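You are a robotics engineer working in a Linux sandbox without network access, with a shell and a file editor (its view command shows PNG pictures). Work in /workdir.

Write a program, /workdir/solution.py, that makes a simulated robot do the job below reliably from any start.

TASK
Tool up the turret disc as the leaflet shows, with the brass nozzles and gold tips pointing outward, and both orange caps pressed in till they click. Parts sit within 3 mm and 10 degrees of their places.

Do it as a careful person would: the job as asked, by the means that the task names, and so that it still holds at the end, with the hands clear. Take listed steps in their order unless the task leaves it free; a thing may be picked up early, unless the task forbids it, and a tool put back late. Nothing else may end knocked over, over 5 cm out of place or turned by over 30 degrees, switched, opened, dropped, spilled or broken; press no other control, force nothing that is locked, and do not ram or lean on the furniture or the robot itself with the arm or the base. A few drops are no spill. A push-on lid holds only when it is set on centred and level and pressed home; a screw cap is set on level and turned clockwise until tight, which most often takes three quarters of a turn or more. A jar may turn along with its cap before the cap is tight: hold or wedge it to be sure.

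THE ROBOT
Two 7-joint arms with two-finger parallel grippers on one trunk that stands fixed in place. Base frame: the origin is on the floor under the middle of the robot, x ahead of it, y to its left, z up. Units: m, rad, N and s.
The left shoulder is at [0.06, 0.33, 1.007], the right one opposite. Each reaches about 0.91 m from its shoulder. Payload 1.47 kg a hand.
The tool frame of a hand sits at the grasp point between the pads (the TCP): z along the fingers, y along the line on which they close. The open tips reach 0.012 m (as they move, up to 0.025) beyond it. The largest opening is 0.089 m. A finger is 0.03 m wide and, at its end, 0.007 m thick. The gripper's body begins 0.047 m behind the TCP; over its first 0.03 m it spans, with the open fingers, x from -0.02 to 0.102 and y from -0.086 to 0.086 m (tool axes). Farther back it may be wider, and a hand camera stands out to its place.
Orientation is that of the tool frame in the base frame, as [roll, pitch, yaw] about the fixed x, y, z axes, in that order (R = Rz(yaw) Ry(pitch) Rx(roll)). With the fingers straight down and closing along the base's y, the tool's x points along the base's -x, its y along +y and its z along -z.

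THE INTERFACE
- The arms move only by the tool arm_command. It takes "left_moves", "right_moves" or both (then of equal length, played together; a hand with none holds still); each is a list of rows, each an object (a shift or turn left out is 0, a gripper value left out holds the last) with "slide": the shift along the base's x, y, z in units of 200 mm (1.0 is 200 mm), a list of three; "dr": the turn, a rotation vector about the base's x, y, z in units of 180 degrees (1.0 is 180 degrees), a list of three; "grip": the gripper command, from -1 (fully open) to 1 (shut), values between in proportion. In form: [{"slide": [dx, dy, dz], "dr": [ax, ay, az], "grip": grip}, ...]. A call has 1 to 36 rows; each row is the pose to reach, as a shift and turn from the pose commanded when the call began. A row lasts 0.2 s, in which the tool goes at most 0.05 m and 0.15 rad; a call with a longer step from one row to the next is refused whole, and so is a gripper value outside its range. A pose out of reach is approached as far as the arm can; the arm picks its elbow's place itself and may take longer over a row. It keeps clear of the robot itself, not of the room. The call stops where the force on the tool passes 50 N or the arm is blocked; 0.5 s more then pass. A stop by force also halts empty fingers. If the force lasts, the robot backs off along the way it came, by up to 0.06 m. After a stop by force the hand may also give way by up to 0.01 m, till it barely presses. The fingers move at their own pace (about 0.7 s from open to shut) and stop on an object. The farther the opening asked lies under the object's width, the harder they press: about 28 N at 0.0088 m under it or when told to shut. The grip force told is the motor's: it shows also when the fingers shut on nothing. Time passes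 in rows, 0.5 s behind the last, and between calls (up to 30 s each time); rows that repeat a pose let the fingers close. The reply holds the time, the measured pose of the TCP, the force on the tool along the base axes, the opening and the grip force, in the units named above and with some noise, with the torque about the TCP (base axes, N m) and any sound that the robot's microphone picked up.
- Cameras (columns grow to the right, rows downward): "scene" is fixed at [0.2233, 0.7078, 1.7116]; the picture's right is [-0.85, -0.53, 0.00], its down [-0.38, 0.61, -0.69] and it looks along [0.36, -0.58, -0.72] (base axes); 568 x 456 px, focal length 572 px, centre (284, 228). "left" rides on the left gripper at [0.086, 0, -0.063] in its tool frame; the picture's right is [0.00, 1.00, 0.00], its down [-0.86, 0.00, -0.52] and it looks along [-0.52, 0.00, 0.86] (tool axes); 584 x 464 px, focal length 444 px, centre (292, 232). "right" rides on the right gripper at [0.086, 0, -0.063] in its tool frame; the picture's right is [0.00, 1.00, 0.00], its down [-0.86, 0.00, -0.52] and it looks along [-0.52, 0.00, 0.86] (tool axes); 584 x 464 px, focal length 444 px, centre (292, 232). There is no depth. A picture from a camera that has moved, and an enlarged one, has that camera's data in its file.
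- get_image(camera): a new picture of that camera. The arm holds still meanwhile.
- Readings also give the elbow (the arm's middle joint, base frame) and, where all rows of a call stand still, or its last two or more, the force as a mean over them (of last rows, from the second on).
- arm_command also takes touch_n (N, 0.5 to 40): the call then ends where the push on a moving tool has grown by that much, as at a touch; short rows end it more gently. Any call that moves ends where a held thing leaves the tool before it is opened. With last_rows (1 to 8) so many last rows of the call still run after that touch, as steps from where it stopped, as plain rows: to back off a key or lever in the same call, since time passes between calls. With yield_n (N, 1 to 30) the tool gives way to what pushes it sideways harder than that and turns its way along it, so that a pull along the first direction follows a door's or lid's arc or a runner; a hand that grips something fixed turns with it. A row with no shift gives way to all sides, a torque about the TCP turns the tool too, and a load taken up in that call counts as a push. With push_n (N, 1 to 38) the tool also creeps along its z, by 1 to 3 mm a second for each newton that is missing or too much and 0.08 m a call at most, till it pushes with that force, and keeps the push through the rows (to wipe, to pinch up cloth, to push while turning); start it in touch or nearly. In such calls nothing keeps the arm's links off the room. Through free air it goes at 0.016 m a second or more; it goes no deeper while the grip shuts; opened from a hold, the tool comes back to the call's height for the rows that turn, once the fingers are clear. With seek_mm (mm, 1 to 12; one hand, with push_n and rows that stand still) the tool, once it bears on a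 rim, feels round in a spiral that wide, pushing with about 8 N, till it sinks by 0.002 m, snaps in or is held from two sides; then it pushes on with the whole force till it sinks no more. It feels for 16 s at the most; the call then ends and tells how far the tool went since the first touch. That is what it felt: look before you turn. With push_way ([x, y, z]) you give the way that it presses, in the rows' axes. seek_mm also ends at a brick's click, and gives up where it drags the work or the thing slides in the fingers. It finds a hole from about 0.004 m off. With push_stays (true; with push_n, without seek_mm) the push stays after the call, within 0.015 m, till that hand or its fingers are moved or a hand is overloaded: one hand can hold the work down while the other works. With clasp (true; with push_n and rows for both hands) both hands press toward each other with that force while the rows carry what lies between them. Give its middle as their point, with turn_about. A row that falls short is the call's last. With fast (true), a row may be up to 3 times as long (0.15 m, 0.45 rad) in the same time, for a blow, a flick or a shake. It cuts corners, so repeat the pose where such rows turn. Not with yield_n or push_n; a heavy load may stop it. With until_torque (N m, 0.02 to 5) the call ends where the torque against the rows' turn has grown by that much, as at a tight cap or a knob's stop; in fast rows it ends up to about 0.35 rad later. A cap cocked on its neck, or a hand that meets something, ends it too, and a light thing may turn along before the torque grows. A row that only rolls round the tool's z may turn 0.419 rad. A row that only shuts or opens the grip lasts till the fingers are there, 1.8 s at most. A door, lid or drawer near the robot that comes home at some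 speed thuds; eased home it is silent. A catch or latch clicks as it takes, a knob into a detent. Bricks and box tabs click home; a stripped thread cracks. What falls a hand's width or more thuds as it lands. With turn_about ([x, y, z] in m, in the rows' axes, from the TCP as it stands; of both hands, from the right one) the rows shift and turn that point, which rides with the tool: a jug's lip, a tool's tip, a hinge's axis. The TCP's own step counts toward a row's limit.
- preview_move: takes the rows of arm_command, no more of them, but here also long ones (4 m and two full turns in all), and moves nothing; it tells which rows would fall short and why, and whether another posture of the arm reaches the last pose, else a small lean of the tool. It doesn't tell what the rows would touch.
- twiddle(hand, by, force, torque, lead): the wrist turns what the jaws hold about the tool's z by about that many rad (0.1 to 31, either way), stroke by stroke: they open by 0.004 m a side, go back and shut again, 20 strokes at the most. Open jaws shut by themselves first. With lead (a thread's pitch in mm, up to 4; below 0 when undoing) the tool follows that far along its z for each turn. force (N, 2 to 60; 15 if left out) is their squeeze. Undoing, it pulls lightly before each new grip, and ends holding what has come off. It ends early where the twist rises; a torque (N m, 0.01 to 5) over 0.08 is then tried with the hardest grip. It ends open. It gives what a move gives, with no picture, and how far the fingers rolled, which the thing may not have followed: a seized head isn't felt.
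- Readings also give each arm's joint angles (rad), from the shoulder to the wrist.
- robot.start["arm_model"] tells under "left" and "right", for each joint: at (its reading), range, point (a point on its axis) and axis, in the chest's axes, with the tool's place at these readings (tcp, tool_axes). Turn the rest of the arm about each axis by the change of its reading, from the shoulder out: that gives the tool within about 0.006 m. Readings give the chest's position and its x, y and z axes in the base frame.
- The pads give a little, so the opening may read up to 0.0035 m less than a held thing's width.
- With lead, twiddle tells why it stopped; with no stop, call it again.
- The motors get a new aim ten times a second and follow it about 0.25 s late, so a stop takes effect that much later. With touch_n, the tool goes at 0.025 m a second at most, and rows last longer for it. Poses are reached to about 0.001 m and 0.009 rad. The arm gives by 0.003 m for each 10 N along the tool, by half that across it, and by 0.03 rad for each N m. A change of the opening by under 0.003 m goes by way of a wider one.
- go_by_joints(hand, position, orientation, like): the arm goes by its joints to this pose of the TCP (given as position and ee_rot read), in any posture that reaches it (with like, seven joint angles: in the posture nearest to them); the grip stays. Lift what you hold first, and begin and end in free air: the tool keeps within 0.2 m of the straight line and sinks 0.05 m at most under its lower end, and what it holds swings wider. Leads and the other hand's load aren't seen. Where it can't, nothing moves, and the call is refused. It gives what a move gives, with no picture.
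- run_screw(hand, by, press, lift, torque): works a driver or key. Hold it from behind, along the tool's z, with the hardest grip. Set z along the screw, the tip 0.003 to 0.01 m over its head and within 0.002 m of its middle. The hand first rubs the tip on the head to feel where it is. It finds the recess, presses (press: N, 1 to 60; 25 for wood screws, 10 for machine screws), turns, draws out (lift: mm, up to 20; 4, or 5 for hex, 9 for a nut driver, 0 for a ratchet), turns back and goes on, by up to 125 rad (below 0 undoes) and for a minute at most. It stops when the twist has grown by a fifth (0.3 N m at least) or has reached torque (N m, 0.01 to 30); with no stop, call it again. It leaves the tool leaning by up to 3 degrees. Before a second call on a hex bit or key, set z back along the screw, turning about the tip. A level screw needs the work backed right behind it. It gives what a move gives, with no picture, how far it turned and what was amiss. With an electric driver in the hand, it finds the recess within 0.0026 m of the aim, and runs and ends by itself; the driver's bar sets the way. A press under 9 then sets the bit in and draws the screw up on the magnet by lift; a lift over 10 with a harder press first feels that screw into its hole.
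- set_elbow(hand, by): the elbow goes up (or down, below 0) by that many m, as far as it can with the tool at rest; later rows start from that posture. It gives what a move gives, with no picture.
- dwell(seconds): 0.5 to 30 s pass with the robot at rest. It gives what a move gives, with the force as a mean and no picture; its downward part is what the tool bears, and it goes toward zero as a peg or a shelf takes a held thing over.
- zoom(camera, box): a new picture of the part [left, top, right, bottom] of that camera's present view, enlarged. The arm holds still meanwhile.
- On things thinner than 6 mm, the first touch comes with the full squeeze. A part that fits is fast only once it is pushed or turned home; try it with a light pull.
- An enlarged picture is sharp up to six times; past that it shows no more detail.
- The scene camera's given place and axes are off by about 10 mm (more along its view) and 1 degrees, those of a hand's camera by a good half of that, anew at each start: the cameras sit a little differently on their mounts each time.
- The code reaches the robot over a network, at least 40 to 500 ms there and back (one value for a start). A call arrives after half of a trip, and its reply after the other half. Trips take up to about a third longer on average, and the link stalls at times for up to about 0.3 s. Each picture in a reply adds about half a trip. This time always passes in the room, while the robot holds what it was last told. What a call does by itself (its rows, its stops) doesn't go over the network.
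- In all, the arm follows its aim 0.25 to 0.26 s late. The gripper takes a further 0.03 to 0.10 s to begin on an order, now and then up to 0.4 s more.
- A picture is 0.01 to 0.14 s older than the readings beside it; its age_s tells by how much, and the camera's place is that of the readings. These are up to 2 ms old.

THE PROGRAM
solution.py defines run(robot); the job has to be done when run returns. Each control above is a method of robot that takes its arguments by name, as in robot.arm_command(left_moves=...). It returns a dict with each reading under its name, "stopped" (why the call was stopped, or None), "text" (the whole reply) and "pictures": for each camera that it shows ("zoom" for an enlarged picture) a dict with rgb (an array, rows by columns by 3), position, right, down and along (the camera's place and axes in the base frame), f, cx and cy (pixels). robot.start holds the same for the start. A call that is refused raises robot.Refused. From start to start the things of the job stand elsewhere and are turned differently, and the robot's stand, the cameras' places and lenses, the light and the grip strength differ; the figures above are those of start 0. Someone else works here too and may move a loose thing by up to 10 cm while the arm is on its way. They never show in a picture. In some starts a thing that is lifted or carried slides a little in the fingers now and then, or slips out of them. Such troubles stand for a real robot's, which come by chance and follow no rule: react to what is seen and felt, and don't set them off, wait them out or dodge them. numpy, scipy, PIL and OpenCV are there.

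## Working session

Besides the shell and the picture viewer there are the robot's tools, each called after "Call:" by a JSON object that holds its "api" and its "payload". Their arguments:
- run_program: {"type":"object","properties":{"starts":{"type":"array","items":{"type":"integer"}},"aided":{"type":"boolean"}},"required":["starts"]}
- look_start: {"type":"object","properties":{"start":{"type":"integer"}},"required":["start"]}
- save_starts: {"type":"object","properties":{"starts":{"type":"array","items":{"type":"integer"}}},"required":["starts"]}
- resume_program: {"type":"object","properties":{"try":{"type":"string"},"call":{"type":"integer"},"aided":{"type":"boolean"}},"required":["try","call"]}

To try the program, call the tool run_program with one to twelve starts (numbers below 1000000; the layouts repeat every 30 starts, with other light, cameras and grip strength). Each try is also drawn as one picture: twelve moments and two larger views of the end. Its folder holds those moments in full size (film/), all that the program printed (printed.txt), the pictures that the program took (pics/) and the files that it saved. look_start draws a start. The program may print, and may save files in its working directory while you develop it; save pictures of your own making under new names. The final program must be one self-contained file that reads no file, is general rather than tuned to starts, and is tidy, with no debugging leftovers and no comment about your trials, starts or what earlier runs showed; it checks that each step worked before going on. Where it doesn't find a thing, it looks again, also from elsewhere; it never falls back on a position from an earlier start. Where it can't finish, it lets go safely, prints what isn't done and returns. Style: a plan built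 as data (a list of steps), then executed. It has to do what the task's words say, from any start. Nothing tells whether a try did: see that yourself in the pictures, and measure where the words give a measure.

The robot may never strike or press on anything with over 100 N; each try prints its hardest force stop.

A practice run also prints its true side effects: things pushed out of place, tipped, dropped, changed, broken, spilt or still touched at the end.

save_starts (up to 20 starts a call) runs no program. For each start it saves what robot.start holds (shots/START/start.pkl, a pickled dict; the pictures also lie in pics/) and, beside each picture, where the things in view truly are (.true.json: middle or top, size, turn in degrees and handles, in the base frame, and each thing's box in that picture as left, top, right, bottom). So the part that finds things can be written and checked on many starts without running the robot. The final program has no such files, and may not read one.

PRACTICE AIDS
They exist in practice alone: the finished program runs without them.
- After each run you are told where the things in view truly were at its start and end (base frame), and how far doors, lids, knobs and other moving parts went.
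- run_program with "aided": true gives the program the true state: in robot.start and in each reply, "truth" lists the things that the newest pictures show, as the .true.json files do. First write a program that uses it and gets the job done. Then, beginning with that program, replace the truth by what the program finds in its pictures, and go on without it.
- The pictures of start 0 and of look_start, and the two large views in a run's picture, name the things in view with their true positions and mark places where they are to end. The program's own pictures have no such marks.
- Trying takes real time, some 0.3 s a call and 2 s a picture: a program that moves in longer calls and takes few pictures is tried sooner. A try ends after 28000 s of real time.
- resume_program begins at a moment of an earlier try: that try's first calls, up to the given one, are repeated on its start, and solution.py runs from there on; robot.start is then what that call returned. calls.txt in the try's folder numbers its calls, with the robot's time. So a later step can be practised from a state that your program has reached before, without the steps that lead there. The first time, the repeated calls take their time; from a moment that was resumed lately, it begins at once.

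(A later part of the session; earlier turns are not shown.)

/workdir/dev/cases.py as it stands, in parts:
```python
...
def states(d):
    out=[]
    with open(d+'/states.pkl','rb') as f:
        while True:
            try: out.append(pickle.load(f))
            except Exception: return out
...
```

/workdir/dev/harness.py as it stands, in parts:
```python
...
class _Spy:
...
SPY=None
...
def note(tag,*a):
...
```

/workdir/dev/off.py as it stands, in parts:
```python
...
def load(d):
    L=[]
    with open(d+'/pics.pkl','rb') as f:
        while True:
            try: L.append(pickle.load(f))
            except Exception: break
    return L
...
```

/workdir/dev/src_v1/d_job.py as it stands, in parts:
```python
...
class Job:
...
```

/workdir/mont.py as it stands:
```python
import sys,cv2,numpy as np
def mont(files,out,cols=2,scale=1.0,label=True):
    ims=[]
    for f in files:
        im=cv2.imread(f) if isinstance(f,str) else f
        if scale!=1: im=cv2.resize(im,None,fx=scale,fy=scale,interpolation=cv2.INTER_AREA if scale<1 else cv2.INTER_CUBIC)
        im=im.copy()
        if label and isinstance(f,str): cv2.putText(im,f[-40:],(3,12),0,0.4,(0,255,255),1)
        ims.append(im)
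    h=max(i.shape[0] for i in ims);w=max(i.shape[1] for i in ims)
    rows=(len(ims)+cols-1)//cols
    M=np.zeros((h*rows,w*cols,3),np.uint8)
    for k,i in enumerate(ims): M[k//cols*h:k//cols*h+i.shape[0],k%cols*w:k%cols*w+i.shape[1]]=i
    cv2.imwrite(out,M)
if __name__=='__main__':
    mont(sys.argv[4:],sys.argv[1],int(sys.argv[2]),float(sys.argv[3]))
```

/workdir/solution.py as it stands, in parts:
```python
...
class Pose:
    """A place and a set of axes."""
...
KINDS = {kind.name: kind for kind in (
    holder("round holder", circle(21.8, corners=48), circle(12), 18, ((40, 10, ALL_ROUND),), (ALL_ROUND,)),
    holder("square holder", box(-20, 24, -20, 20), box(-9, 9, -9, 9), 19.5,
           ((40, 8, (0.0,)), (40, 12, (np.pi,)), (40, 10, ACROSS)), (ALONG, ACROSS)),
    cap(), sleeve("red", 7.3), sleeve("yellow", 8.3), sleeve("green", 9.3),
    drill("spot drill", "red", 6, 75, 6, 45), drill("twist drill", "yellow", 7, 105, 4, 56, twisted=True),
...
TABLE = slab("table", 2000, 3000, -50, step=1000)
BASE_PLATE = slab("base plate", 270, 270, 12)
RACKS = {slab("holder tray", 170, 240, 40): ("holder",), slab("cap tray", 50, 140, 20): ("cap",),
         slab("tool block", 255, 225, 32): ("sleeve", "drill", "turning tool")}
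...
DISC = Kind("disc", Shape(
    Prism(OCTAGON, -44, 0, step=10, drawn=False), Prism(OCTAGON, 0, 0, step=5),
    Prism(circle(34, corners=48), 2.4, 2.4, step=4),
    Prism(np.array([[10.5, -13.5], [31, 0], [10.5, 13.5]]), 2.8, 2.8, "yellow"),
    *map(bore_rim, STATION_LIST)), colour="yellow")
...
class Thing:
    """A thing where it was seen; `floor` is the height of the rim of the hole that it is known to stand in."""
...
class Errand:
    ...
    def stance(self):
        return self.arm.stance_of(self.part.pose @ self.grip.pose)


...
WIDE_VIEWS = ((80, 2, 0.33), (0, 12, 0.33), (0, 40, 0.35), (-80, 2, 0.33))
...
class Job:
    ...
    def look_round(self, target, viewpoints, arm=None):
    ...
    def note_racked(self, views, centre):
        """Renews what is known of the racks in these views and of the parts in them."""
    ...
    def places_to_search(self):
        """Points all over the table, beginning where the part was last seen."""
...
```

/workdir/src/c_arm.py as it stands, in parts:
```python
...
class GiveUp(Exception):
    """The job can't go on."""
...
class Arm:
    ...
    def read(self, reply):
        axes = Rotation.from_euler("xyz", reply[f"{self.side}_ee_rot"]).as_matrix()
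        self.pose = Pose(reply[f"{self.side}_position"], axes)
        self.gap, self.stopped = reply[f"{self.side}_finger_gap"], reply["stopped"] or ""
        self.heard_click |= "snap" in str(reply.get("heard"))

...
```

```bash
cd /workdir; cat dev/harness.py dev/e15.py dev/build.sh dev/final.py dev/off.py; ls runs/021_start6; cat runs/021_start6/printed.txt | head -20
```

```text
import pickle as _pk
class _Spy:
    def __init__(s,robot):
        s._r=robot; s.start=robot.start; s.Refused=robot.Refused; s.n=0; s.last=robot.start; s.truth=None
        s.pf=open('pics.pkl','wb'); s.lf=open('log.txt','w'); s.tag=''; s.calls=0; s.drop_rows=None
    def log(s,*a): print(*a,file=s.lf,flush=True)
    def __getattr__(s,name):
        f=getattr(s._r,name)
        def g(**k):
            r=inject(s,name,f,k) if name=='arm_command' and s.drop_rows is not None and len(k)==1 else f(**k); s.calls+=1
            if 'time' in r and 'left_position' in r:
                s.last=r; side='left' if 'left_moves' in k else 'right' if 'right_moves' in k else k.get('hand','left')
                o={a:b for a,b in k.items() if not a.endswith('_moves') and a not in('position','orientation','like','hand')}
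                s.log('  #%d %.1f %s %s n=%d %s p %s F %s gap %.4f q %s'%(s.calls,r['time'],name[:6],side[0],len(k.get(side+'_moves',[])),o or '',r[side+'_position'],r[side+'_force'],r[side+'_finger_gap'],np.round(r[side+'_joint angles'],2).tolist()),(r['stopped'] or '')[:70],r.get('heard') or '')
            for key,p in (r.get('pictures') or {}).items():
                cam=k.get('camera',key)
                s.truth=r.get('truth')
                _pk.dump(dict(p,side=cam,truth=s.truth,gap=s.last.get(cam+'_finger_gap'),name='%03d_%s'%(s.n,s.tag),call=s.calls),s.pf); s.pf.flush()
                s.log('  #%d pic %03d %s'%(s.calls,s.n,cam)); s.n+=1
            return r
        return g
np.set_printoptions(precision=4,suppress=True,linewidth=200)
def desc(t): return '%s p %s yaw %.1f tilt %.1f s %.2f'%(t.kind.name,t.pose.p,np.degrees(t.pose.yaw),np.degrees(t.pose.tilt),t.score)
SPY=None
def true_near(t):
    if not(SPY and SPY.truth and t.kind.stage): return []
    m=t.pose.outward(t.kind.shape.middle-[0,0,0.0035*(t.kind.stage=='holder')])
    T=sorted([x for x in SPY.truth if t.kind.name in x['name']],key=lambda x:np.linalg.norm(np.array(x['centre'])-m))
    return ['TRUE',((np.array(T[0]['centre'])-m)*1e3).round(1),T[0]['yaw'],T[0]['tilt'],'(%.0f %.0f)'%(np.degrees(t.pose.yaw),np.degrees(t.pose.tilt))] if T else ['TRUE none']
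def note(tag,*a):
    out=[]
    if len(a)==2 and isinstance(a[0],Thing):
        d=a[1].pose.inverse()@a[0].pose
        out=['d',((a[0].pose.p-a[1].pose.p)*1e3).round(1),'rot',np.degrees(a[1].pose.R@rotvec(d.R)).round(1),'s %.2f'%a[0].score]
        out+=true_near(a[0])
    elif tag=='errand' and a[1]:
        e=a[1]; out=['=====',a[0],e.arm.side,e.part.pose.p,'tilt %.0f head %.0f lean %.0f glean %.0f spare %.0f gcost %.1f w %.1f'%(*np.degrees([e.part.pose.tilt,e.stance.heading,steepness(e.stance),e.grip.lean]),e.spare*1e3,e.grip.cost,e.grip.width*1e3)]
    else: out=[(x*1e3).round(1) if isinstance(x,np.ndarray) else desc(x)+' '+' '.join(map(str,true_near(x))) if isinstance(x,Thing) else x for x in a]
    (SPY.log if SPY else print)(tag,*out)
_look=Arm.look
def _look2(s):
    v=_look(s)
    if SPY: SPY.hand=v.hand
    return v
Arm.look=_look2
def inject(robot,name,f,k):
    """Dev only: lets the held part fall at a random row of a long move."""
    side='left' if 'left_moves' in k else 'right'; rows=k[side+'_moves']; n=robot.drop_rows
    if n>=len(rows): robot.drop_rows-=len(rows); return f(**k)
    robot.drop_rows=None; gap=robot.last[side+'_finger_gap']
    rows=[dict(r) for r in rows[:n+3]]; rows[n]['grip']=1-2*(gap+0.008)/WIDEST
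    rows+=[dict(rows[-1],grip=rows[n]['grip'])]*2+[dict(rows[-1],grip=1.0)]*2
    r=dict(f(**{side+'_moves':rows})); r['stopped']='stopped: the held thing left the tool (forced)'; return r
DROP=0.45; CENTRES=5; ONLY=None
def run(robot):
    global SPY
    import time
    robot=SPY=_Spy(robot); job=Job(robot); plan=make_plan()
    rng=np.random.default_rng(int(abs(robot.start['left_position'][0])*1e4+robot.start['pictures']['scene']['f']*100)+SEED)
    job.survey()
    note('disc',job.disc); _pk.dump({a.side:(a.camera.on_hand.p,a.camera.on_hand.R,a.camera.mount) for a in job.arms},open('cams.pkl','wb'))
    note('missing',[k.name for k in KINDS.values() if job.missing(k)])
    todo=set(); seat=job.seat; adv=job.advance; sf=open('states.pkl','wb'); pts=job.places_to_search; gr=job.go_round; armed=[]
    def gr2(arm,goal,opening=None):
        if armed and job.hold and job.hold.arm is arm: robot.drop_rows=int(rng.integers(1,17)); note('FORCED',armed.pop())
        try: gr(arm,goal,opening)
        finally: robot.drop_rows=None
    def seat2(step,home):
        if step in todo: todo.remove(step); armed.append(step)
        seat(step,home)
    def adv2(step):
        h=job.hold
        _pk.dump(dict(step=str(step),call=robot.calls,pic=robot.n,things=[(x.kind.name,x.pose.p,x.pose.R,x.floor) for x in job.things],hold=h and (h.arm.side,h.load.pose.p,h.load.pose.R,h.gap,h.known)),sf); sf.flush()
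        try: return adv(step)
        except (Retry,GiveUp,robot.Refused) as e: note('EXC',type(e).__name__,e); raise
    job.seat=seat2; job.advance=adv2; job.go_round=gr2; job.places_to_search=lambda:pts()[:CENTRES]; bad=set(); t0=time.time()
    for step in plan:
        if step.station in bad: continue
        robot.tag=step.kind.name.replace(' ','_')+str(step.station); note('STEP',step,'%.0f'%(time.time()-t0))
        if rng.random()<DROP: todo.add(step)
        try: job.carry_out(step)
        except GiveUp as e:
            print('GIVEUP',step,e); bad.add(step.station)
            if job.hold: job.put_aside()
            if job.missing(step.kind)>0 or any(not t.in_hole for t in job.loose): job.fixtures[step]=Thing(step.kind,upright([2,len(bad),0]))
            job.loose=[t for t in job.loose if t.in_hole]
    robot.tag='end'; note('STEP','check'); n=len(job.mounted); job.check(); print('mounted',n,'checked',len(job.mounted)); job.withdraw()
#!/bin/bash
cd /workdir; cat src/[a-z]_*.py dev/harness.py dev/$1.py > solution.py; echo "$2" >> solution.py; python -m pyflakes solution.py 2>/dev/null | head; python -c "import ast;ast.parse(open('solution.py').read())"
import glob,re
s=''.join(open(f).read() for f in sorted(glob.glob('/workdir/src/[a-z]_*.py')))
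s=re.sub(r'(?m)^ *note\(.*\n','',s)
open('/workdir/solution.py','w').write(s); compile(s,'s','exec'); print(len(s.split('\n')),'lines')
import sys,pickle,time,glob
sys.path.insert(0,'/workdir')
from mont import mont
for f in sorted(glob.glob('/workdir/src/[a-z]_*.py')): exec(compile(open(f).read(),f,'exec'))
np.set_printoptions(precision=4,suppress=True,linewidth=200)
def mkview(p,cam,gap=0.089):
    v=View(p,cam,p.get('gap',gap)); v.rgb=p['rgb']; v.name=p.get('name'); v.truth=p.get('truth'); return v
def draw(v,things,scale=2,others=(),crop=None):
    im=cv2.resize(v.rgb[...,::-1],None,fx=scale,fy=scale,interpolation=cv2.INTER_CUBIC)
    for t in things:
        for u in v.outline(t,[o for o in others if o is not t])[1]:
            c=np.round((u+.5)*scale-.5).astype(int); im[c[1]-1:c[1]+1,c[0]-1:c[0]+1]=(255,0,255)
    if crop:
        c=(v.pixels(things[0].middle)*scale).astype(int); im=cv2.getRectSubPix(im,(crop,crop),(float(c[0]),float(c[1])))
    return im
def desc(t): return '%s p %s yaw %.1f tilt %.1f s %.2f'%(t.kind.name,t.pose.p,np.degrees(t.pose.yaw),np.degrees(t.pose.tilt),t.score)
ON_HAND=Pose([0.086, 0, -0.063], Rotation.from_matrix(np.array([[0, -0.856, -0.517], [1, 0, 0], [0, -0.517, 0.856]])).as_matrix())
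def load(d):
    L=[]
    with open(d+'/pics.pkl','rb') as f:
        while True:
            try: L.append(pickle.load(f))
            except Exception: break
    return L
TRUE={'round holder':[(0.5978,0.40,180),(0.5978,0.24,90),(0.6826,0.32,0)],'square holder':[(0.5978,0.32,-90),(0.6826,0.24,180),(0.6826,0.40,180)],'cap':[(0.8,0.285,0),(0.8,0.355,0)],
'red sleeve':[(0.585,-0.32,0)],'yellow sleeve':[(0.585,-0.395,0)],'green sleeve':[(0.585,-0.245,0)],'spot drill':[(0.755,-0.245,0)],'twist drill':[(0.755,-0.32,0)],'reamer':[(0.755,-0.395,0)],
'roughing tool':[(0.67,-0.395,180)],'finishing tool':[(0.67,-0.245,180)],'chamfering tool':[(0.67,-0.32,180)]}
def true_things(): return [Thing(KINDS[k],upright([x,y,0.74+KINDS[k].racked[0]],np.radians(a)),0.74+sum(KINDS[k].racked)) for k in TRUE for x,y,a in TRUE[k]]
calls.txt
film.png
printed.txt
solution.py
yellow sleeve at station 4: the right arm did not get there (stopped in row 1 (right hand): the held thing left the tool; the commanded pose is now the measured one)
roughing tool at station 2: it does not sit at its place
roughing tool at station 2: the right arm did not get there (out of reach)
roughing tool at station 2: the right arm did not get there (out of reach)
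roughing tool at station 2: the right arm did not get there (out of reach)
roughing tool at station 2: the right arm did not get there (out of reach)
roughing tool at station 2: the right arm did not get there (out of reach)
roughing tool at station 2: the right arm did not get there (out of reach)
roughing tool at station 2: the right arm did not get there (out of reach)
roughing tool at station 2: the right arm did not get there (out of reach)
roughing tool at station 2: the right arm did not get there (out of reach)
roughing tool at station 2: the right arm did not get there (out of reach)
roughing tool at station 2: the right arm did not get there (out of reach)
roughing tool at station 2: the right arm did not get there (out of reach)
roughing tool at station 2: the right arm did not get there (out of reach)
roughing tool at station 2: the right arm did not get there (out of reach)
roughing tool at station 2: the right arm did not get there (out of reach)
roughing tool at station 2: the right arm did not get there (out of reach)
roughing tool at station 2: the right arm did not get there (out of reach)
roughing tool at station 2: the right arm did not get there (out of reach)
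```

```bash
cd /workdir; wc -l runs/021_start6/calls.txt; sed -n '1,12p' runs/021_start6/calls.txt | cut -c1-250; echo ...; sed -n '255,330p' runs/021_start6/calls.txt | cut -c1-220
```

```text
731 runs/021_start6/calls.txt
1 3.7 s go_by_joints
2 7.3 s go_by_joints
3 11.2 s arm_command
4 11.4 s get_image
5 13.4 s arm_command
6 13.6 s get_image
7 15.6 s arm_command
8 15.8 s get_image
9 22.5 s arm_command
10 22.8 s get_image
11 25.5 s arm_command
12 25.8 s get_image
...
255 692.5 s arm_command
256 692.7 s get_image
257 694.7 s arm_command
258 697.0 s arm_command
259 698.6 s arm_command
260 700.4 s arm_command
261 705.3 s arm_command
262 709.6 s arm_command
263 711.8 s arm_command
264 713.8 s arm_command
265 714.0 s get_image
266 719.4 s arm_command
267 720.4 s go_by_joints
268 724.5 s arm_command
269 724.8 s get_image
270 726.9 s arm_command
271 729.2 s arm_command
272 730.7 s arm_command
273 732.5 s arm_command
274 737.9 s arm_command
275 741.8 s arm_command
276 743.1 s arm_command
277 745.1 s arm_command
278 745.3 s get_image
279 751.1 s arm_command
280 752.7 s go_by_joints
281 758.2 s arm_command
282 760.4 s arm_command
283 760.6 s get_image
284 765.3 s arm_command
285 765.6 s get_image
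286 769.9 s arm_command
287 770.1 s get_image
288 774.7 s arm_command
289 775.0 s get_image
290 778.1 s dwell
291 783.2 s arm_command
292 784.7 s go_by_joints
293 788.8 s arm_command
294 789.1 s get_image
295 791.1 s arm_command
296 793.4 s arm_command
297 795.0 s arm_command
298 796.7 s arm_command
299 802.5 s arm_command
300 804.2 s arm_command
301 807.0 s dwell
302 812.5 s arm_command
303 815.2 s dwell
304 817.2 s arm_command
305 822.8 s arm_command
306 823.0 s get_image
307 828.7 s arm_command
308 829.9 s arm_command
309 830.1 s get_image
310 835.5 s arm_command
311 835.7 s get_image
312 836.1 s get_image
313 852.0 s arm_command
314 853.0 s go_by_joints
315 858.5 s arm_command
316 861.3 s dwell
317 866.8 s arm_command
318 869.6 s dwell
319 871.5 s arm_command
320 877.2 s arm_command
321 878.2 s arm_command
322 878.5 s get_image
323 884.2 s arm_command
324 885.4 s arm_command
325 885.6 s get_image
326 890.9 s arm_command
327 891.2 s get_image
328 891.6 s get_image
329 907.0 s arm_command
330 907.9 s go_by_joints
```

```bash
cd /workdir; cat > dev/e16.py <<'EOF'
LIMIT=8
_run=run
def run(robot):
    global SPY
    robot=SPY=_Spy(robot); sf=open('states.pkl','wb'); adv=Job.advance; nr=Job.note_racked; count=[0]
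    def adv2(job,step):
        h=job.hold; robot.tag=step.kind.name.replace(' ','_')+str(step.station)
        if not count[0]: count[0]=1; _pk.dump({a.side:(a.camera.on_hand.p,a.camera.on_hand.R,a.camera.mount) for a in job.arms},open('cams.pkl','wb'))
        _pk.dump(dict(step=str(step),call=robot.calls,pic=robot.n,things=[(x.kind.name,x.pose.p,x.pose.R,x.floor) for x in job.things],hold=h and (h.arm.side,h.load.pose.p,h.load.pose.R,h.gap,h.known)),sf); sf.flush()
        try: return adv(job,step)
        except (Retry,GiveUp,robot.Refused) as e:
            note('EXC',type(e).__name__,e); count[0]+=1
            if count[0]>LIMIT: raise GiveUp('dev limit')
            raise
    def nr2(job,views,centre):
        nr(job,views,centre)
        for t in job.loose: note('loose',t)
    Job.advance=adv2; Job.note_racked=nr2
    _run(robot)
EOF
dev/build.sh e16 "LIMIT=4"
```

```text
(no output)
```

Call:
{"api": "run_program", "payload": {"starts": [6]}}

```text
start 6: the program ran to its end; ended at 881 s after 324 calls; force stops 0; side effects: none; picture: runs/022_start6/film.png
truly, at the start (base frame, m): round holder middle [0.597, 0.4, 0.781], turned -180.0 degrees; square holder middle [0.597, 0.318, 0.781], turned -90.0 degrees; round holder middle [0.598, 0.24, 0.781], turned 90.0 degrees; square holder middle [0.68, 0.4, 0.781], turned -180.0 degrees; round holder middle [0.682, 0.32, 0.781], turned 0.0 degrees; square holder middle [0.68, 0.24, 0.781], turned -180.0 degrees; red sleeve middle [0.585, -0.32, 0.768], turned -90.0 degrees; spot drill middle [0.755, -0.245, 0.785], turned -90.0 degrees; yellow sleeve middle [0.585, -0.395, 0.768], turned -90.0 degrees; twist drill middle [0.755, -0.32, 0.8], turned -90.0 degrees; green sleeve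 middle [0.585, -0.245, 0.768], turned -90.0 degrees; reamer middle [0.755, -0.395, 0.793], turned -90.0 degrees; roughing tool middle [0.663, -0.395, 0.79], turned -180.0 degrees; finishing tool middle [0.663, -0.245, 0.79], turned -180.0 degrees; chamfering tool middle [0.663, -0.32, 0.79], turned -180.0 degrees; blanking cap middle [0.8, 0.355, 0.762], turned 180.0 degrees
truly, at the end (base frame, m): round holder middle [0.57, 0.0, 0.797], turned -180.0 degrees; square holder middle [0.752, 0.0, 0.797], turned 2.0 degrees; round holder middle [0.724, 0.064, 0.797], turned 46.0 degrees; square holder middle [0.595, 0.065, 0.797], turned 135.0 degrees; round holder middle [0.723, -0.064, 0.797], turned -44.0 degrees; square holder middle [0.595, -0.065, 0.797], turned -135.0 degrees; red sleeve middle [0.57, 0.0, 0.826], turned -70.0 degrees; spot drill middle [0.57, 0.0, 0.841], turned -60.0 degrees; yellow sleeve middle [0.724, 0.064, 0.826], turned -45.0 degrees; twist drill middle [0.724, 0.064, 0.856], turned -55.0 degrees; green sleeve middle [0.723, -0.064, 0.826], turned -112.0 degrees; reamer middle [0.723, -0.064, 0.849], turned -55.0 degrees; roughing tool middle [0.592, 0.068, 0.846], turned 135.0 degrees; finishing tool middle [0.757, 0.0, 0.846], turned 1.0 degrees; chamfering tool middle [0.592, -0.068, 0.846], turned -135.0 degrees; blanking cap middle [0.66, -0.09, 0.798], turned 150.0 degrees
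square holder at station 8: the left arm did not get there (stopped in row 2 (left hand): the held thing left the tool; the commanded pose is now the measured one)
The disc is tooled up.
```

```bash
cd /workdir; grep -n dwell runs/021_start6/calls.txt | head -5; awk 'NR>=165 && NR<=215' runs/021_start6/calls.txt | tr '\n' ';'; ls -la runs/022_start6; grep -n "loose\|slab" runs/022_start6/log.txt | head -80
```

```text
188:188 511.3 s dwell
290:290 778.1 s dwell
301:301 807.0 s dwell
303:303 815.2 s dwell
316:316 861.3 s dwell
165 445.5 s arm_command;166 446.4 s go_by_joints;167 450.2 s arm_command;168 450.4 s get_image;169 452.4 s arm_command;170 454.7 s arm_command;171 456.3 s arm_command;172 458.0 s arm_command;173 463.1 s arm_command;174 465.6 s arm_command;175 484.1 s arm_command;176 486.5 s arm_command;177 488.4 s arm_command;178 488.6 s get_image;179 494.5 s arm_command;180 495.6 s go_by_joints;181 499.5 s arm_command;182 499.8 s get_image;183 501.7 s arm_command;184 504.0 s arm_command;185 505.6 s arm_command;186 507.3 s arm_command;187 508.4 s arm_command;188 511.3 s dwell;189 516.9 s arm_command;190 518.4 s arm_command;191 518.7 s get_image;192 523.6 s arm_command;193 524.0 s get_image;194 527.0 s arm_command;195 527.3 s get_image;196 532.8 s arm_command;197 533.1 s get_image;198 555.8 s arm_command;199 556.9 s go_by_joints;200 560.8 s arm_command;201 561.0 s get_image;202 563.0 s arm_command;203 565.4 s arm_command;204 567.0 s arm_command;205 568.7 s arm_command;206 574.3 s arm_command;207 575.7 s arm_command;208 579.4 s arm_command;209 580.8 s arm_command;210 582.7 s arm_command;211 582.9 s get_image;212 589.3 s arm_command;213 590.5 s arm_command;214 591.5 s go_by_joints;215 595.8 s arm_command;total 52476
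drwxr-xr-x  4 agent agent     4096 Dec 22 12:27 .
drwxr-xr-x 57 agent agent     4096 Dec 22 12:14 ..
-rw-r--r--  1 agent agent     7518 Jan  1  1970 calls.txt
-rw-r--r--  1 agent agent      613 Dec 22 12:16 cams.pkl
drwxr-xr-x  2 agent agent     4096 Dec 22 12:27 film
-rw-r--r--  1 agent agent  1326808 Jan  1  1970 film.png
-rw-r--r--  1 agent agent    46327 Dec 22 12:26 log.txt
drwxr-xr-x  2 agent agent     4096 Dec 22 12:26 pics
-rw-r--r--  1 agent agent 52065153 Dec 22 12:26 pics.pkl
-rw-r--r--  1 agent agent      187 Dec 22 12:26 printed.txt
-rw-r--r--  1 agent agent    82787 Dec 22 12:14 solution.py
-rw-r--r--  1 agent agent   170079 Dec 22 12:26 states.pkl
31:slab base plate p [ 0.66   -0.0015  0.7395] yaw 90.3 tilt 0.0 s 0.48 
40:slab tool block p [ 0.6706 -0.3197  0.7395] yaw -0.1 tilt 0.0 s 0.62 
41:loose green sleeve p [ 0.5854 -0.2446  0.7495] yaw 0.0 tilt 0.0 s 0.89 
42:loose yellow sleeve p [ 0.5851 -0.3948  0.7495] yaw 0.0 tilt 0.0 s 0.88 
43:loose red sleeve p [ 0.5851 -0.3198  0.7495] yaw 0.0 tilt 0.0 s 0.87 
44:loose chamfering tool p [ 0.6703 -0.3197  0.7475] yaw -178.6 tilt 0.0 s 0.70 
45:loose spot drill p [ 0.7558 -0.245   0.7475] yaw 0.0 tilt 0.0 s 0.63 
46:loose roughing tool p [ 0.6691 -0.3952  0.7475] yaw -179.7 tilt 0.0 s 0.62 
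47:loose twist drill p [ 0.7561 -0.3202  0.7475] yaw 0.0 tilt 0.0 s 0.60 
48:loose finishing tool p [ 0.6707 -0.2448  0.7475] yaw 179.3 tilt 0.0 s 0.54 
49:loose reamer p [ 0.7542 -0.3946  0.7475] yaw 0.0 tilt 0.0 s 0.50 
60:slab holder tray p [0.6401 0.3209 0.7395] yaw -0.1 tilt 0.0 s 0.92 
61:slab cap tray p [0.8002 0.3206 0.7395] yaw -0.1 tilt 0.0 s 0.94 
62:loose cap p [0.8    0.3555 0.7475] yaw 0.0 tilt 0.0 s 0.87 
63:loose cap p [0.8001 0.2854 0.7475] yaw 0.0 tilt 0.0 s 0.87 
64:loose round holder p [0.5971 0.2408 0.7475] yaw 88.9 tilt 0.0 s 0.83 
65:loose square holder p [0.5973 0.3208 0.7475] yaw -90.2 tilt 0.0 s 0.82 
66:loose square holder p [0.6824 0.2406 0.7475] yaw 179.8 tilt 0.0 s 0.80 
67:loose round holder p [0.5974 0.401  0.7475] yaw 179.8 tilt 0.0 s 0.80 
68:loose round holder p [0.6824 0.3207 0.7475] yaw 0.1 tilt 0.0 s 0.80 
69:loose square holder p [0.6826 0.401  0.7475] yaw 179.9 tilt 0.0 s 0.79 
70:loose green sleeve p [ 0.5854 -0.2446  0.7495] yaw 0.0 tilt 0.0 s 0.89 
71:loose yellow sleeve p [ 0.5851 -0.3948  0.7495] yaw 0.0 tilt 0.0 s 0.88 
72:loose red sleeve p [ 0.5851 -0.3198  0.7495] yaw 0.0 tilt 0.0 s 0.87 
73:loose chamfering tool p [ 0.6703 -0.3197  0.7475] yaw -178.6 tilt 0.0 s 0.70 
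74:loose spot drill p [ 0.7558 -0.245   0.7475] yaw 0.0 tilt 0.0 s 0.63 
75:loose roughing tool p [ 0.6691 -0.3952  0.7475] yaw -179.7 tilt 0.0 s 0.62 
76:loose twist drill p [ 0.7561 -0.3202  0.7475] yaw 0.0 tilt 0.0 s 0.60 
77:loose finishing tool p [ 0.6707 -0.2448  0.7475] yaw 179.3 tilt 0.0 s 0.54 
78:loose reamer p [ 0.7542 -0.3946  0.7475] yaw 0.0 tilt 0.0 s 0.50 
195:slab holder tray p [0.6751 0.2302 0.7395] yaw 89.9 tilt 0.0 s 0.18 
196:slab cap tray p [0.8007 0.3206 0.7395] yaw -0.1 tilt 0.0 s 0.93 
197:loose cap p [0.8006 0.3551 0.7475] yaw 0.0 tilt 0.0 s 0.87 
198:loose cap p [0.8004 0.2853 0.7475] yaw 0.0 tilt 0.0 s 0.87 
199:loose square holder p [0.6829 0.2397 0.7475] yaw -179.4 tilt 0.0 s 0.83 
200:loose green sleeve p [ 0.5854 -0.2446  0.7495] yaw 0.0 tilt 0.0 s 0.89 
201:loose yellow sleeve p [ 0.5851 -0.3948  0.7495] yaw 0.0 tilt 0.0 s 0.88 
202:loose red sleeve p [ 0.5851 -0.3198  0.7495] yaw 0.0 tilt 0.0 s 0.87 
203:loose chamfering tool p [ 0.6703 -0.3197  0.7475] yaw -178.6 tilt 0.0 s 0.70 
204:loose spot drill p [ 0.7558 -0.245   0.7475] yaw 0.0 tilt 0.0 s 0.63 
205:loose roughing tool p [ 0.6691 -0.3952  0.7475] yaw -179.7 tilt 0.0 s 0.62 
206:loose twist drill p [ 0.7561 -0.3202  0.7475] yaw 0.0 tilt 0.0 s 0.60 
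207:loose finishing tool p [ 0.6707 -0.2448  0.7475] yaw 179.3 tilt 0.0 s 0.54 
208:loose reamer p [ 0.7542 -0.3946  0.7475] yaw 0.0 tilt 0.0 s 0.50 
```

```bash
cd /workdir; cat > dev/e17.py <<'EOF'
def resumed(robot,folder_cams,state):
    global SPY
    robot=SPY=_Spy(robot)
    st=dict(robot._r.dwell(seconds=0.5)); st['pictures']={s:robot._r.get_image(camera=s)['pictures'][s] for s in ('left','right')}
    robot.start=st; robot.last=st
    job=Job(robot)
    for a in job.arms: a.camera.mount=np.array(folder_cams[a.side]); note('arm',a.side,a.pose.p,np.degrees(a.stance.heading),a.stance.swing,st[a.side+'_joint angles'])
    names={k.name:k for k in [*KINDS.values(),TABLE,BASE_PLATE,DISC,*RACKS]}
    for n,p,R,fl in state:
        t=Thing(names[n],Pose(p,np.array(R)),fl)
        if n=='disc': job.disc=t
        elif not t.kind.stage: job.fixtures[t.kind]=t
        elif np.linalg.norm((t.pose.p-job.disc.pose.p)[:2])<0.1: job.mounted[len(job.mounted)]=t
        else: job.loose.append(t)
    return robot,job
def run(robot):
    robot,job=resumed(robot,CAMS,STATE)
    job.last_seen=job.arms[1].pose.p
    c=job.places_to_search()[0]; note('centre',c)
    views=job.look_round(c,WIDE_VIEWS)
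    job.note_racked(views,c)
    for t in job.loose: note('loose',t)
EOF
cat > dev/mkres.py <<'EOF'
import sys,pickle,numpy as np
d,step=sys.argv[1:3]
cams=pickle.load(open(d+'/cams.pkl','rb'))
S=[]
with open(d+'/states.pkl','rb') as f:
    while True:
        try: S.append(pickle.load(f))
        except Exception: break
s=[x for x in S if x['step']==step][int(sys.argv[3]) if len(sys.argv)>3 else 0]
print('inf=float("inf"); CAMS=%r; STATE=%r'%({k:v[2].tolist() for k,v in cams.items()},[(n,p.tolist(),R.tolist(),float(f)) for n,p,R,f in s['things']]))
EOF
dev/build.sh e17 "$(python dev/mkres.py runs/022_start6 'yellow sleeve at station 4' 1)"; tail -c 300 solution.py
```

```text
7, 0.0], [0.0, 0.0, 0.9999999999999993]], 0.7955089925985306), ('red sleeve', [0.5701143976272087, 0.0007702678524569302, 0.8075089925985306], [[-0.9999980582491258, -0.0019706592747672784, 0.0], [0.001970659274767279, -0.9999980582491257, 0.0], [0.0, 0.0, 0.9999999999999993]], 0.8295089925985306)]
```

Call:
{"api": "resume_program", "payload": {"try": "021_start6", "call": 188}}

```text
start 6: the program ran to its end; ended at 509 s after 12 calls; force stops 0; side effects: none; picture: runs/023_start6/film.png
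truly, at the start (base frame, m): round holder middle [0.597, 0.4, 0.781], turned -180.0 degrees; square holder middle [0.597, 0.318, 0.781], turned -90.0 degrees; round holder middle [0.598, 0.24, 0.781], turned 90.0 degrees; square holder middle [0.68, 0.4, 0.781], turned -180.0 degrees; round holder middle [0.682, 0.32, 0.781], turned 0.0 degrees; square holder middle [0.68, 0.24, 0.781], turned -180.0 degrees; red sleeve middle [0.585, -0.32, 0.768], turned -90.0 degrees; spot drill middle [0.755, -0.245, 0.785], turned -90.0 degrees; yellow sleeve middle [0.585, -0.395, 0.768], turned -90.0 degrees; twist drill middle [0.755, -0.32, 0.8], turned -90.0 degrees; green sleeve middle [0.585, -0.245, 0.768], turned -90.0 degrees; reamer middle [0.755, -0.395, 0.793], turned -90.0 degrees; roughing tool middle [0.663, -0.395, 0.79], turned -180.0 degrees; finishing tool middle [0.663, -0.245, 0.79], turned -180.0 degrees; chamfering tool middle [0.663, -0.32, 0.79], turned -180.0 degrees; blanking cap middle [0.8, 0.355, 0.762], turned 180.0 degrees
truly, at the end (base frame, m): round holder middle [0.57, 0.0, 0.797], turned -180.0 degrees; square holder middle [0.752, 0.0, 0.797], turned 0.0 degrees; round holder middle [0.724, 0.064, 0.797], turned 46.0 degrees; square holder middle [0.595, 0.065, 0.797], turned 135.0 degrees; round holder middle [0.724, -0.063, 0.797], turned -45.0 degrees; square holder middle [0.595, -0.065, 0.797], turned -135.0 degrees; red sleeve middle [0.57, 0.0, 0.826], turned -70.0 degrees; spot drill middle [0.755, -0.245, 0.785], turned -90.0 degrees; yellow sleeve middle [0.586, -0.395, 0.768], turned -93.0 degrees; twist drill middle [0.755, -0.32, 0.8], turned -90.0 degrees; green sleeve middle [0.585, -0.245, 0.768], turned -90.0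 degrees; reamer middle [0.755, -0.395, 0.793], turned -90.0 degrees; roughing tool middle [0.663, -0.395, 0.79], turned -180.0 degrees; finishing tool middle [0.663, -0.245, 0.79], turned -180.0 degrees; chamfering tool middle [0.663, -0.32, 0.79], turned -180.0 degrees; blanking cap middle [0.66, -0.09, 0.798], turned 120.0 degrees
```

```bash
cd /workdir; cat runs/023_start6/log.txt | cut -c1-220; cat > /tmp/a.py <<'EOF'
exec(open('/workdir/dev/off.py').read())
L=load('runs/023_start6'); 
im=np.vstack([np.hstack([p['rgb'] for p in L[:2]]),np.hstack([p['rgb'] for p in L[2:4]])])
cv2.imwrite('/tmp/v.png',im[...,::-1])
EOF
OMP_NUM_THREADS=1 python /tmp/a.py
```

```text
arm left [ 499.7  380.2 1052. ] -0.1306316720084318 [  -2.3 -348.     0. ] [-0.396, -0.394, 0.229, 2.288, 0.187, 0.902, -0.262]
arm right [ 582.9 -394.   831.9] -9.9904725338408 [ -57.2 -344.3    0. ] [-0.33, 0.234, 0.192, 2.325, -0.206, 0.244, 0.215]
centre [ 620.1 -394.   779.5]
  #1 493.3 arm_co r n=24  p [0.6225, -0.4638, 1.0019] F [-0.3, -0.2, 0.4] gap 0.0891 q [-0.32, 0.32, 0.12, 1.54, -0.07, 1.24, 1.21]  
  #2 494.8 arm_co r n=4  p [0.6253, -0.4701, 1.0021] F [-0.5, -0.2, 0.8] gap 0.0891 q [-0.31, 0.36, 0.1, 1.47, -0.07, 1.3, 1.31]  
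  #3 pic 000 right
  #4 500.0 arm_co r n=20  p [0.6571, -0.398, 1.0119] F [-0.1, 0.4, 0.6] gap 0.0891 q [-0.36, 0.27, 0.29, 1.65, -0.09, 1.02, 0.06]  
  #5 pic 001 right
  #6 503.1 arm_co r n=10  p [0.5421, -0.3842, 1.0216] F [0.2, 0.8, 1.1] gap 0.0891 q [-0.37, -0.37, 0.28, 2.55, 0.27, 0.26, -0.2]  
  #7 pic 002 right
  #8 508.8 arm_co r n=22  p [0.6411, -0.3205, 1.0013] F [-0.1, -0.7, -0.9] gap 0.0891 q [-0.26, 0.37, 0.34, 1.48, -0.09, 1.3, -1.21]  
  #9 pic 003 right
slab tool block p [ 0.6707 -0.3199  0.7395] yaw -0.2 tilt 0.0 s 0.61 
loose yellow sleeve p [ 0.5864 -0.3948  0.7495] yaw 0.0 tilt 0.0 s 0.90 
loose green sleeve p [ 0.5857 -0.2443  0.7495] yaw 0.0 tilt 0.0 s 0.89 
loose spot drill p [ 0.7561 -0.2449  0.7475] yaw 0.0 tilt 0.0 s 0.74 
loose twist drill p [ 0.7557 -0.3201  0.7475] yaw 0.0 tilt 0.0 s 0.72 
loose roughing tool p [ 0.6705 -0.3196  0.7475] yaw -179.5 tilt 0.0 s 0.67 
loose roughing tool p [ 0.6706 -0.3948  0.7475] yaw -178.2 tilt 0.0 s 0.65 
loose finishing tool p [ 0.6709 -0.2446  0.7475] yaw 179.6 tilt 0.0 s 0.60 
loose reamer p [ 0.7557 -0.3965  0.7475] yaw 0.0 tilt 0.0 s 0.51 
```

View /tmp/v.png

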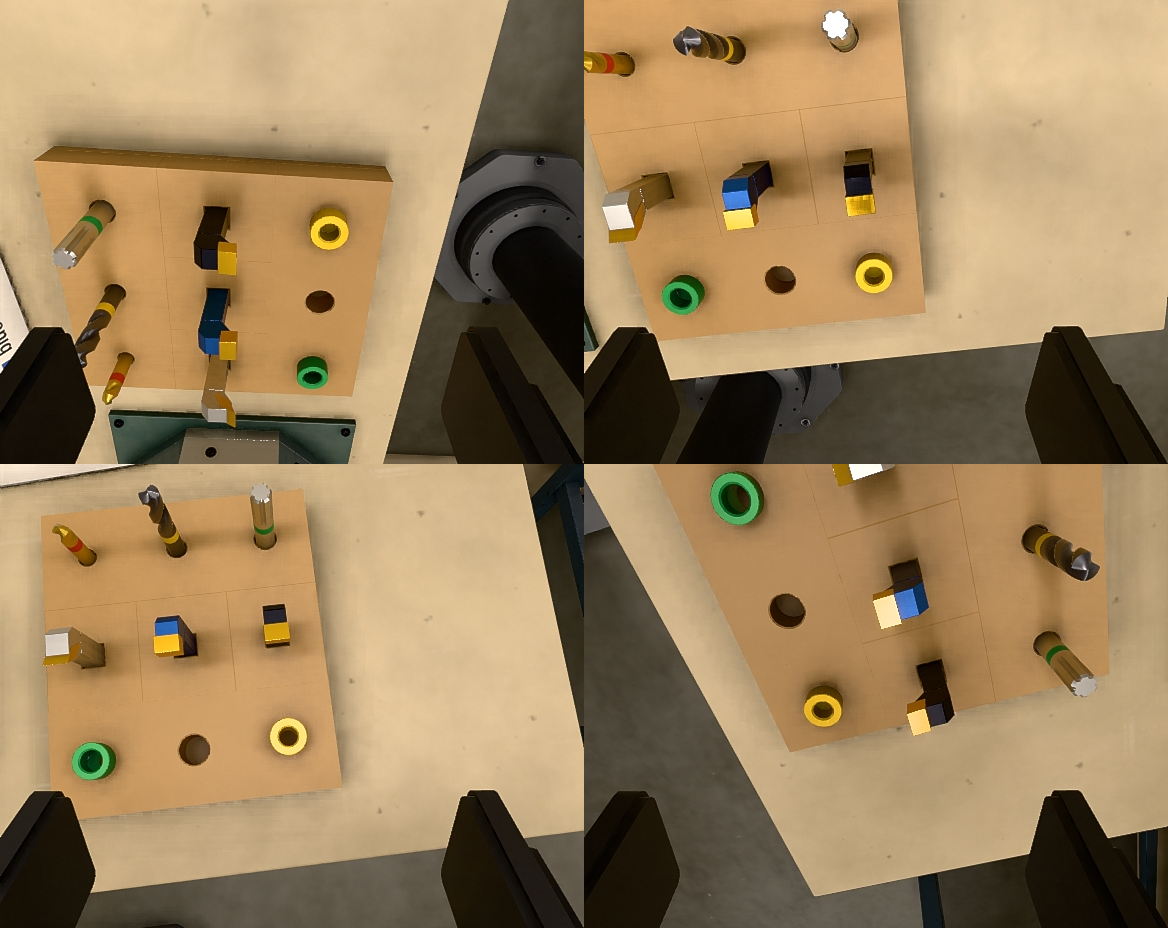

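```bash
cd /workdir; ls runs/013_start2 runs/012_* | head -30; cat dev/cases.py | head -40; python - <<'EOF'
import pickle
print(pickle.load(open('/workdir/dev/mounts.pkl','rb')))
EOF
```

```text
runs/012_start0:
calls.txt
film.png
log.txt
pics.pkl
printed.txt
solution.py

runs/012_start1:
calls.txt
film.png
log.txt
pics.pkl
printed.txt
solution.py

runs/013_start2:
calls.txt
film.png
log.txt
pics.pkl
printed.txt
solution.py
exec(open('/workdir/dev/off.py').read())
import re, multiprocessing as mp
cv2.setNumThreads(1)
ALLK={**KINDS,'disc':DISC,'table':TABLE,'base plate':BASE_PLATE,**{k.name:k for k in RACKS}}
FURN=[Thing(ALLK[n],upright([*c,0.74])) for n,c in [('table',(0.66,0)),('holder tray',(0.64,0.32)),('cap tray',(0.8,0.32)),('tool block',(0.67,-0.32)),('base plate',(0.66,0))]]
def cams_of(d):
    C=pickle.load(open(d+'/cams.pkl','rb')); cams={}
    for s,(p,R,m) in C.items(): cams[s]=Camera(Pose(p,R)); cams[s].mount=m
    return cams
def old_cases():
    return [r for r in pickle.load(open('/workdir/dev/fallen.pkl','rb')) if r[2]]
def old_setup(d,i):
    d='/workdir/'+d
    S=pickle.load(open(d+'/states.pkl','rb')); s=S[i]; L=load(d); C=pickle.load(open(d+'/cams.pkl','rb'))
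    cams={k:Camera(ON_HAND) for k in C}
    for k in C: cams[k].mount=C[k][2]
    V=[mkview(p,cams[p['side']]) for p in L[s['first']:s['first']+4]]
    known=[Thing(ALLK.get(n,DISC),Pose(p,R),f) for n,p,R,f in s['things']]+FURN
    return s,V,known
def old_kind(c): return pickle.load(open('/workdir/'+c[0]+'/states.pkl','rb'))[c[1]]['kind']
def states(d):
    out=[]
    with open(d+'/states.pkl','rb') as f:
        while True:
            try: out.append(pickle.load(f))
            except Exception: return out
def events(d,tag):
    """log lines with this tag, with the number of the last picture and the state before"""
    S=states(d); last=None
    for l in open(d+'/log.txt'):
        m=re.search(r'pic (\d+)',l)
        if m: last=int(m[1])
        if l.startswith(tag):
            s=([S[0]]+[x for x in S if x["pic"]<=last])[-1]
            yield l.strip(),last,s,[Thing(ALLK[n],Pose(p,R),f) for n,p,R,f in s['things']]
{'runs/012_start0': {'left': array([-0.00492595,  0.00460517,  0.00521158, -0.00329299,  0.00486016,
        0.00168327]), 'right': array([ 0.00137881, -0.00481783, -0.0036461 ,  0.00955221,  0.00103559,
        0.00412265])}, 'runs/012_start1': {'left': array([-0.00227406,  0.00822009,  0.00704815, -0.00749247, -0.00404238,
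       -0.00019925]), 'right': array([-0.00701027,  0.00015701, -0.01229295,  0.01091869,  0.00522861,
       -0.00029254])}, 'runs/013_start10': {'left': array([ 0.00206223, -0.00182701,  0.00179613, -0.00121013, -0.00783075,
       -0.00598822]), 'right': array([ 0.0044982 , -0.00107316,  0.00434977,  0.00505234, -0.00023982,
       -0.00753722])}, 'runs/013_start12': {'left': array([ 0.00451958, -0.00955957,  0.000456  , -0.00304672,  0.00474521,
        0.00335934]), 'right': array([0.00664108, 0.00182333, 0.00098525, 0.00929513, 0.00400114,
       0.00532825])}, 'runs/013_start14': {'left': array([ 0.00155699,  0.00604205, -0.00343406, -0.00260878, -0.00083617,
       -0.00606584]), 'right': array([ 0.00286356,  0.00257617,  0.00049216, -0.00828857,  0.00585574,
       -0.00284959])}, 'runs/013_start16': {'left': array([ 0.00420568, -0.00245636,  0.00098478,  0.00191521, -0.00073828,
        0.00659438]), 'right': array([-0.00526607, -0.00410365, -0.004067  ,  0.0106888 , -0.0038244 ,
        0.00372995])}, 'runs/013_start2': {'left': array([-0.00067892,  0.00522909, -0.00620972,  0.0039907 ,  0.01026755,
        0.00511806]), 'right': array([ 0.000731  , -0.00193367, -0.00762593, -0.01107013,  0.00497883,
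       -0.00373625])}, 'runs/013_start4': {'left': array([-0.00020337,  0.00692639, -0.00198854,  0.00293439,  0.00166445,
       -0.00306572]), 'right': array([-0.00668785,  0.00439889,  0.00462933, -0.00346915, -0.00363457,
        0.00026328])}, 'runs/013_start6': {'left': array([-0.0001681 , -0.00259452,  0.01066247,  0.00536999,  0.00771117,
       -0.00667384]), 'right': array([ 0.00481475,  0.00052278, -0.00079631, -0.00120107,  0.00510438,
        0.00023113])}, 'runs/013_start8': {'left': array([ 0.00454515,  0.00409609,  0.00902675,  0.00382179, -0.00300639,
       -0.00116313]), 'right': array([ 7.13628979e-05, -6.92167190e-05, -6.90275831e-03,  4.61822590e-03,
       -1.67309819e-03,  2.35896325e-03])}}
```

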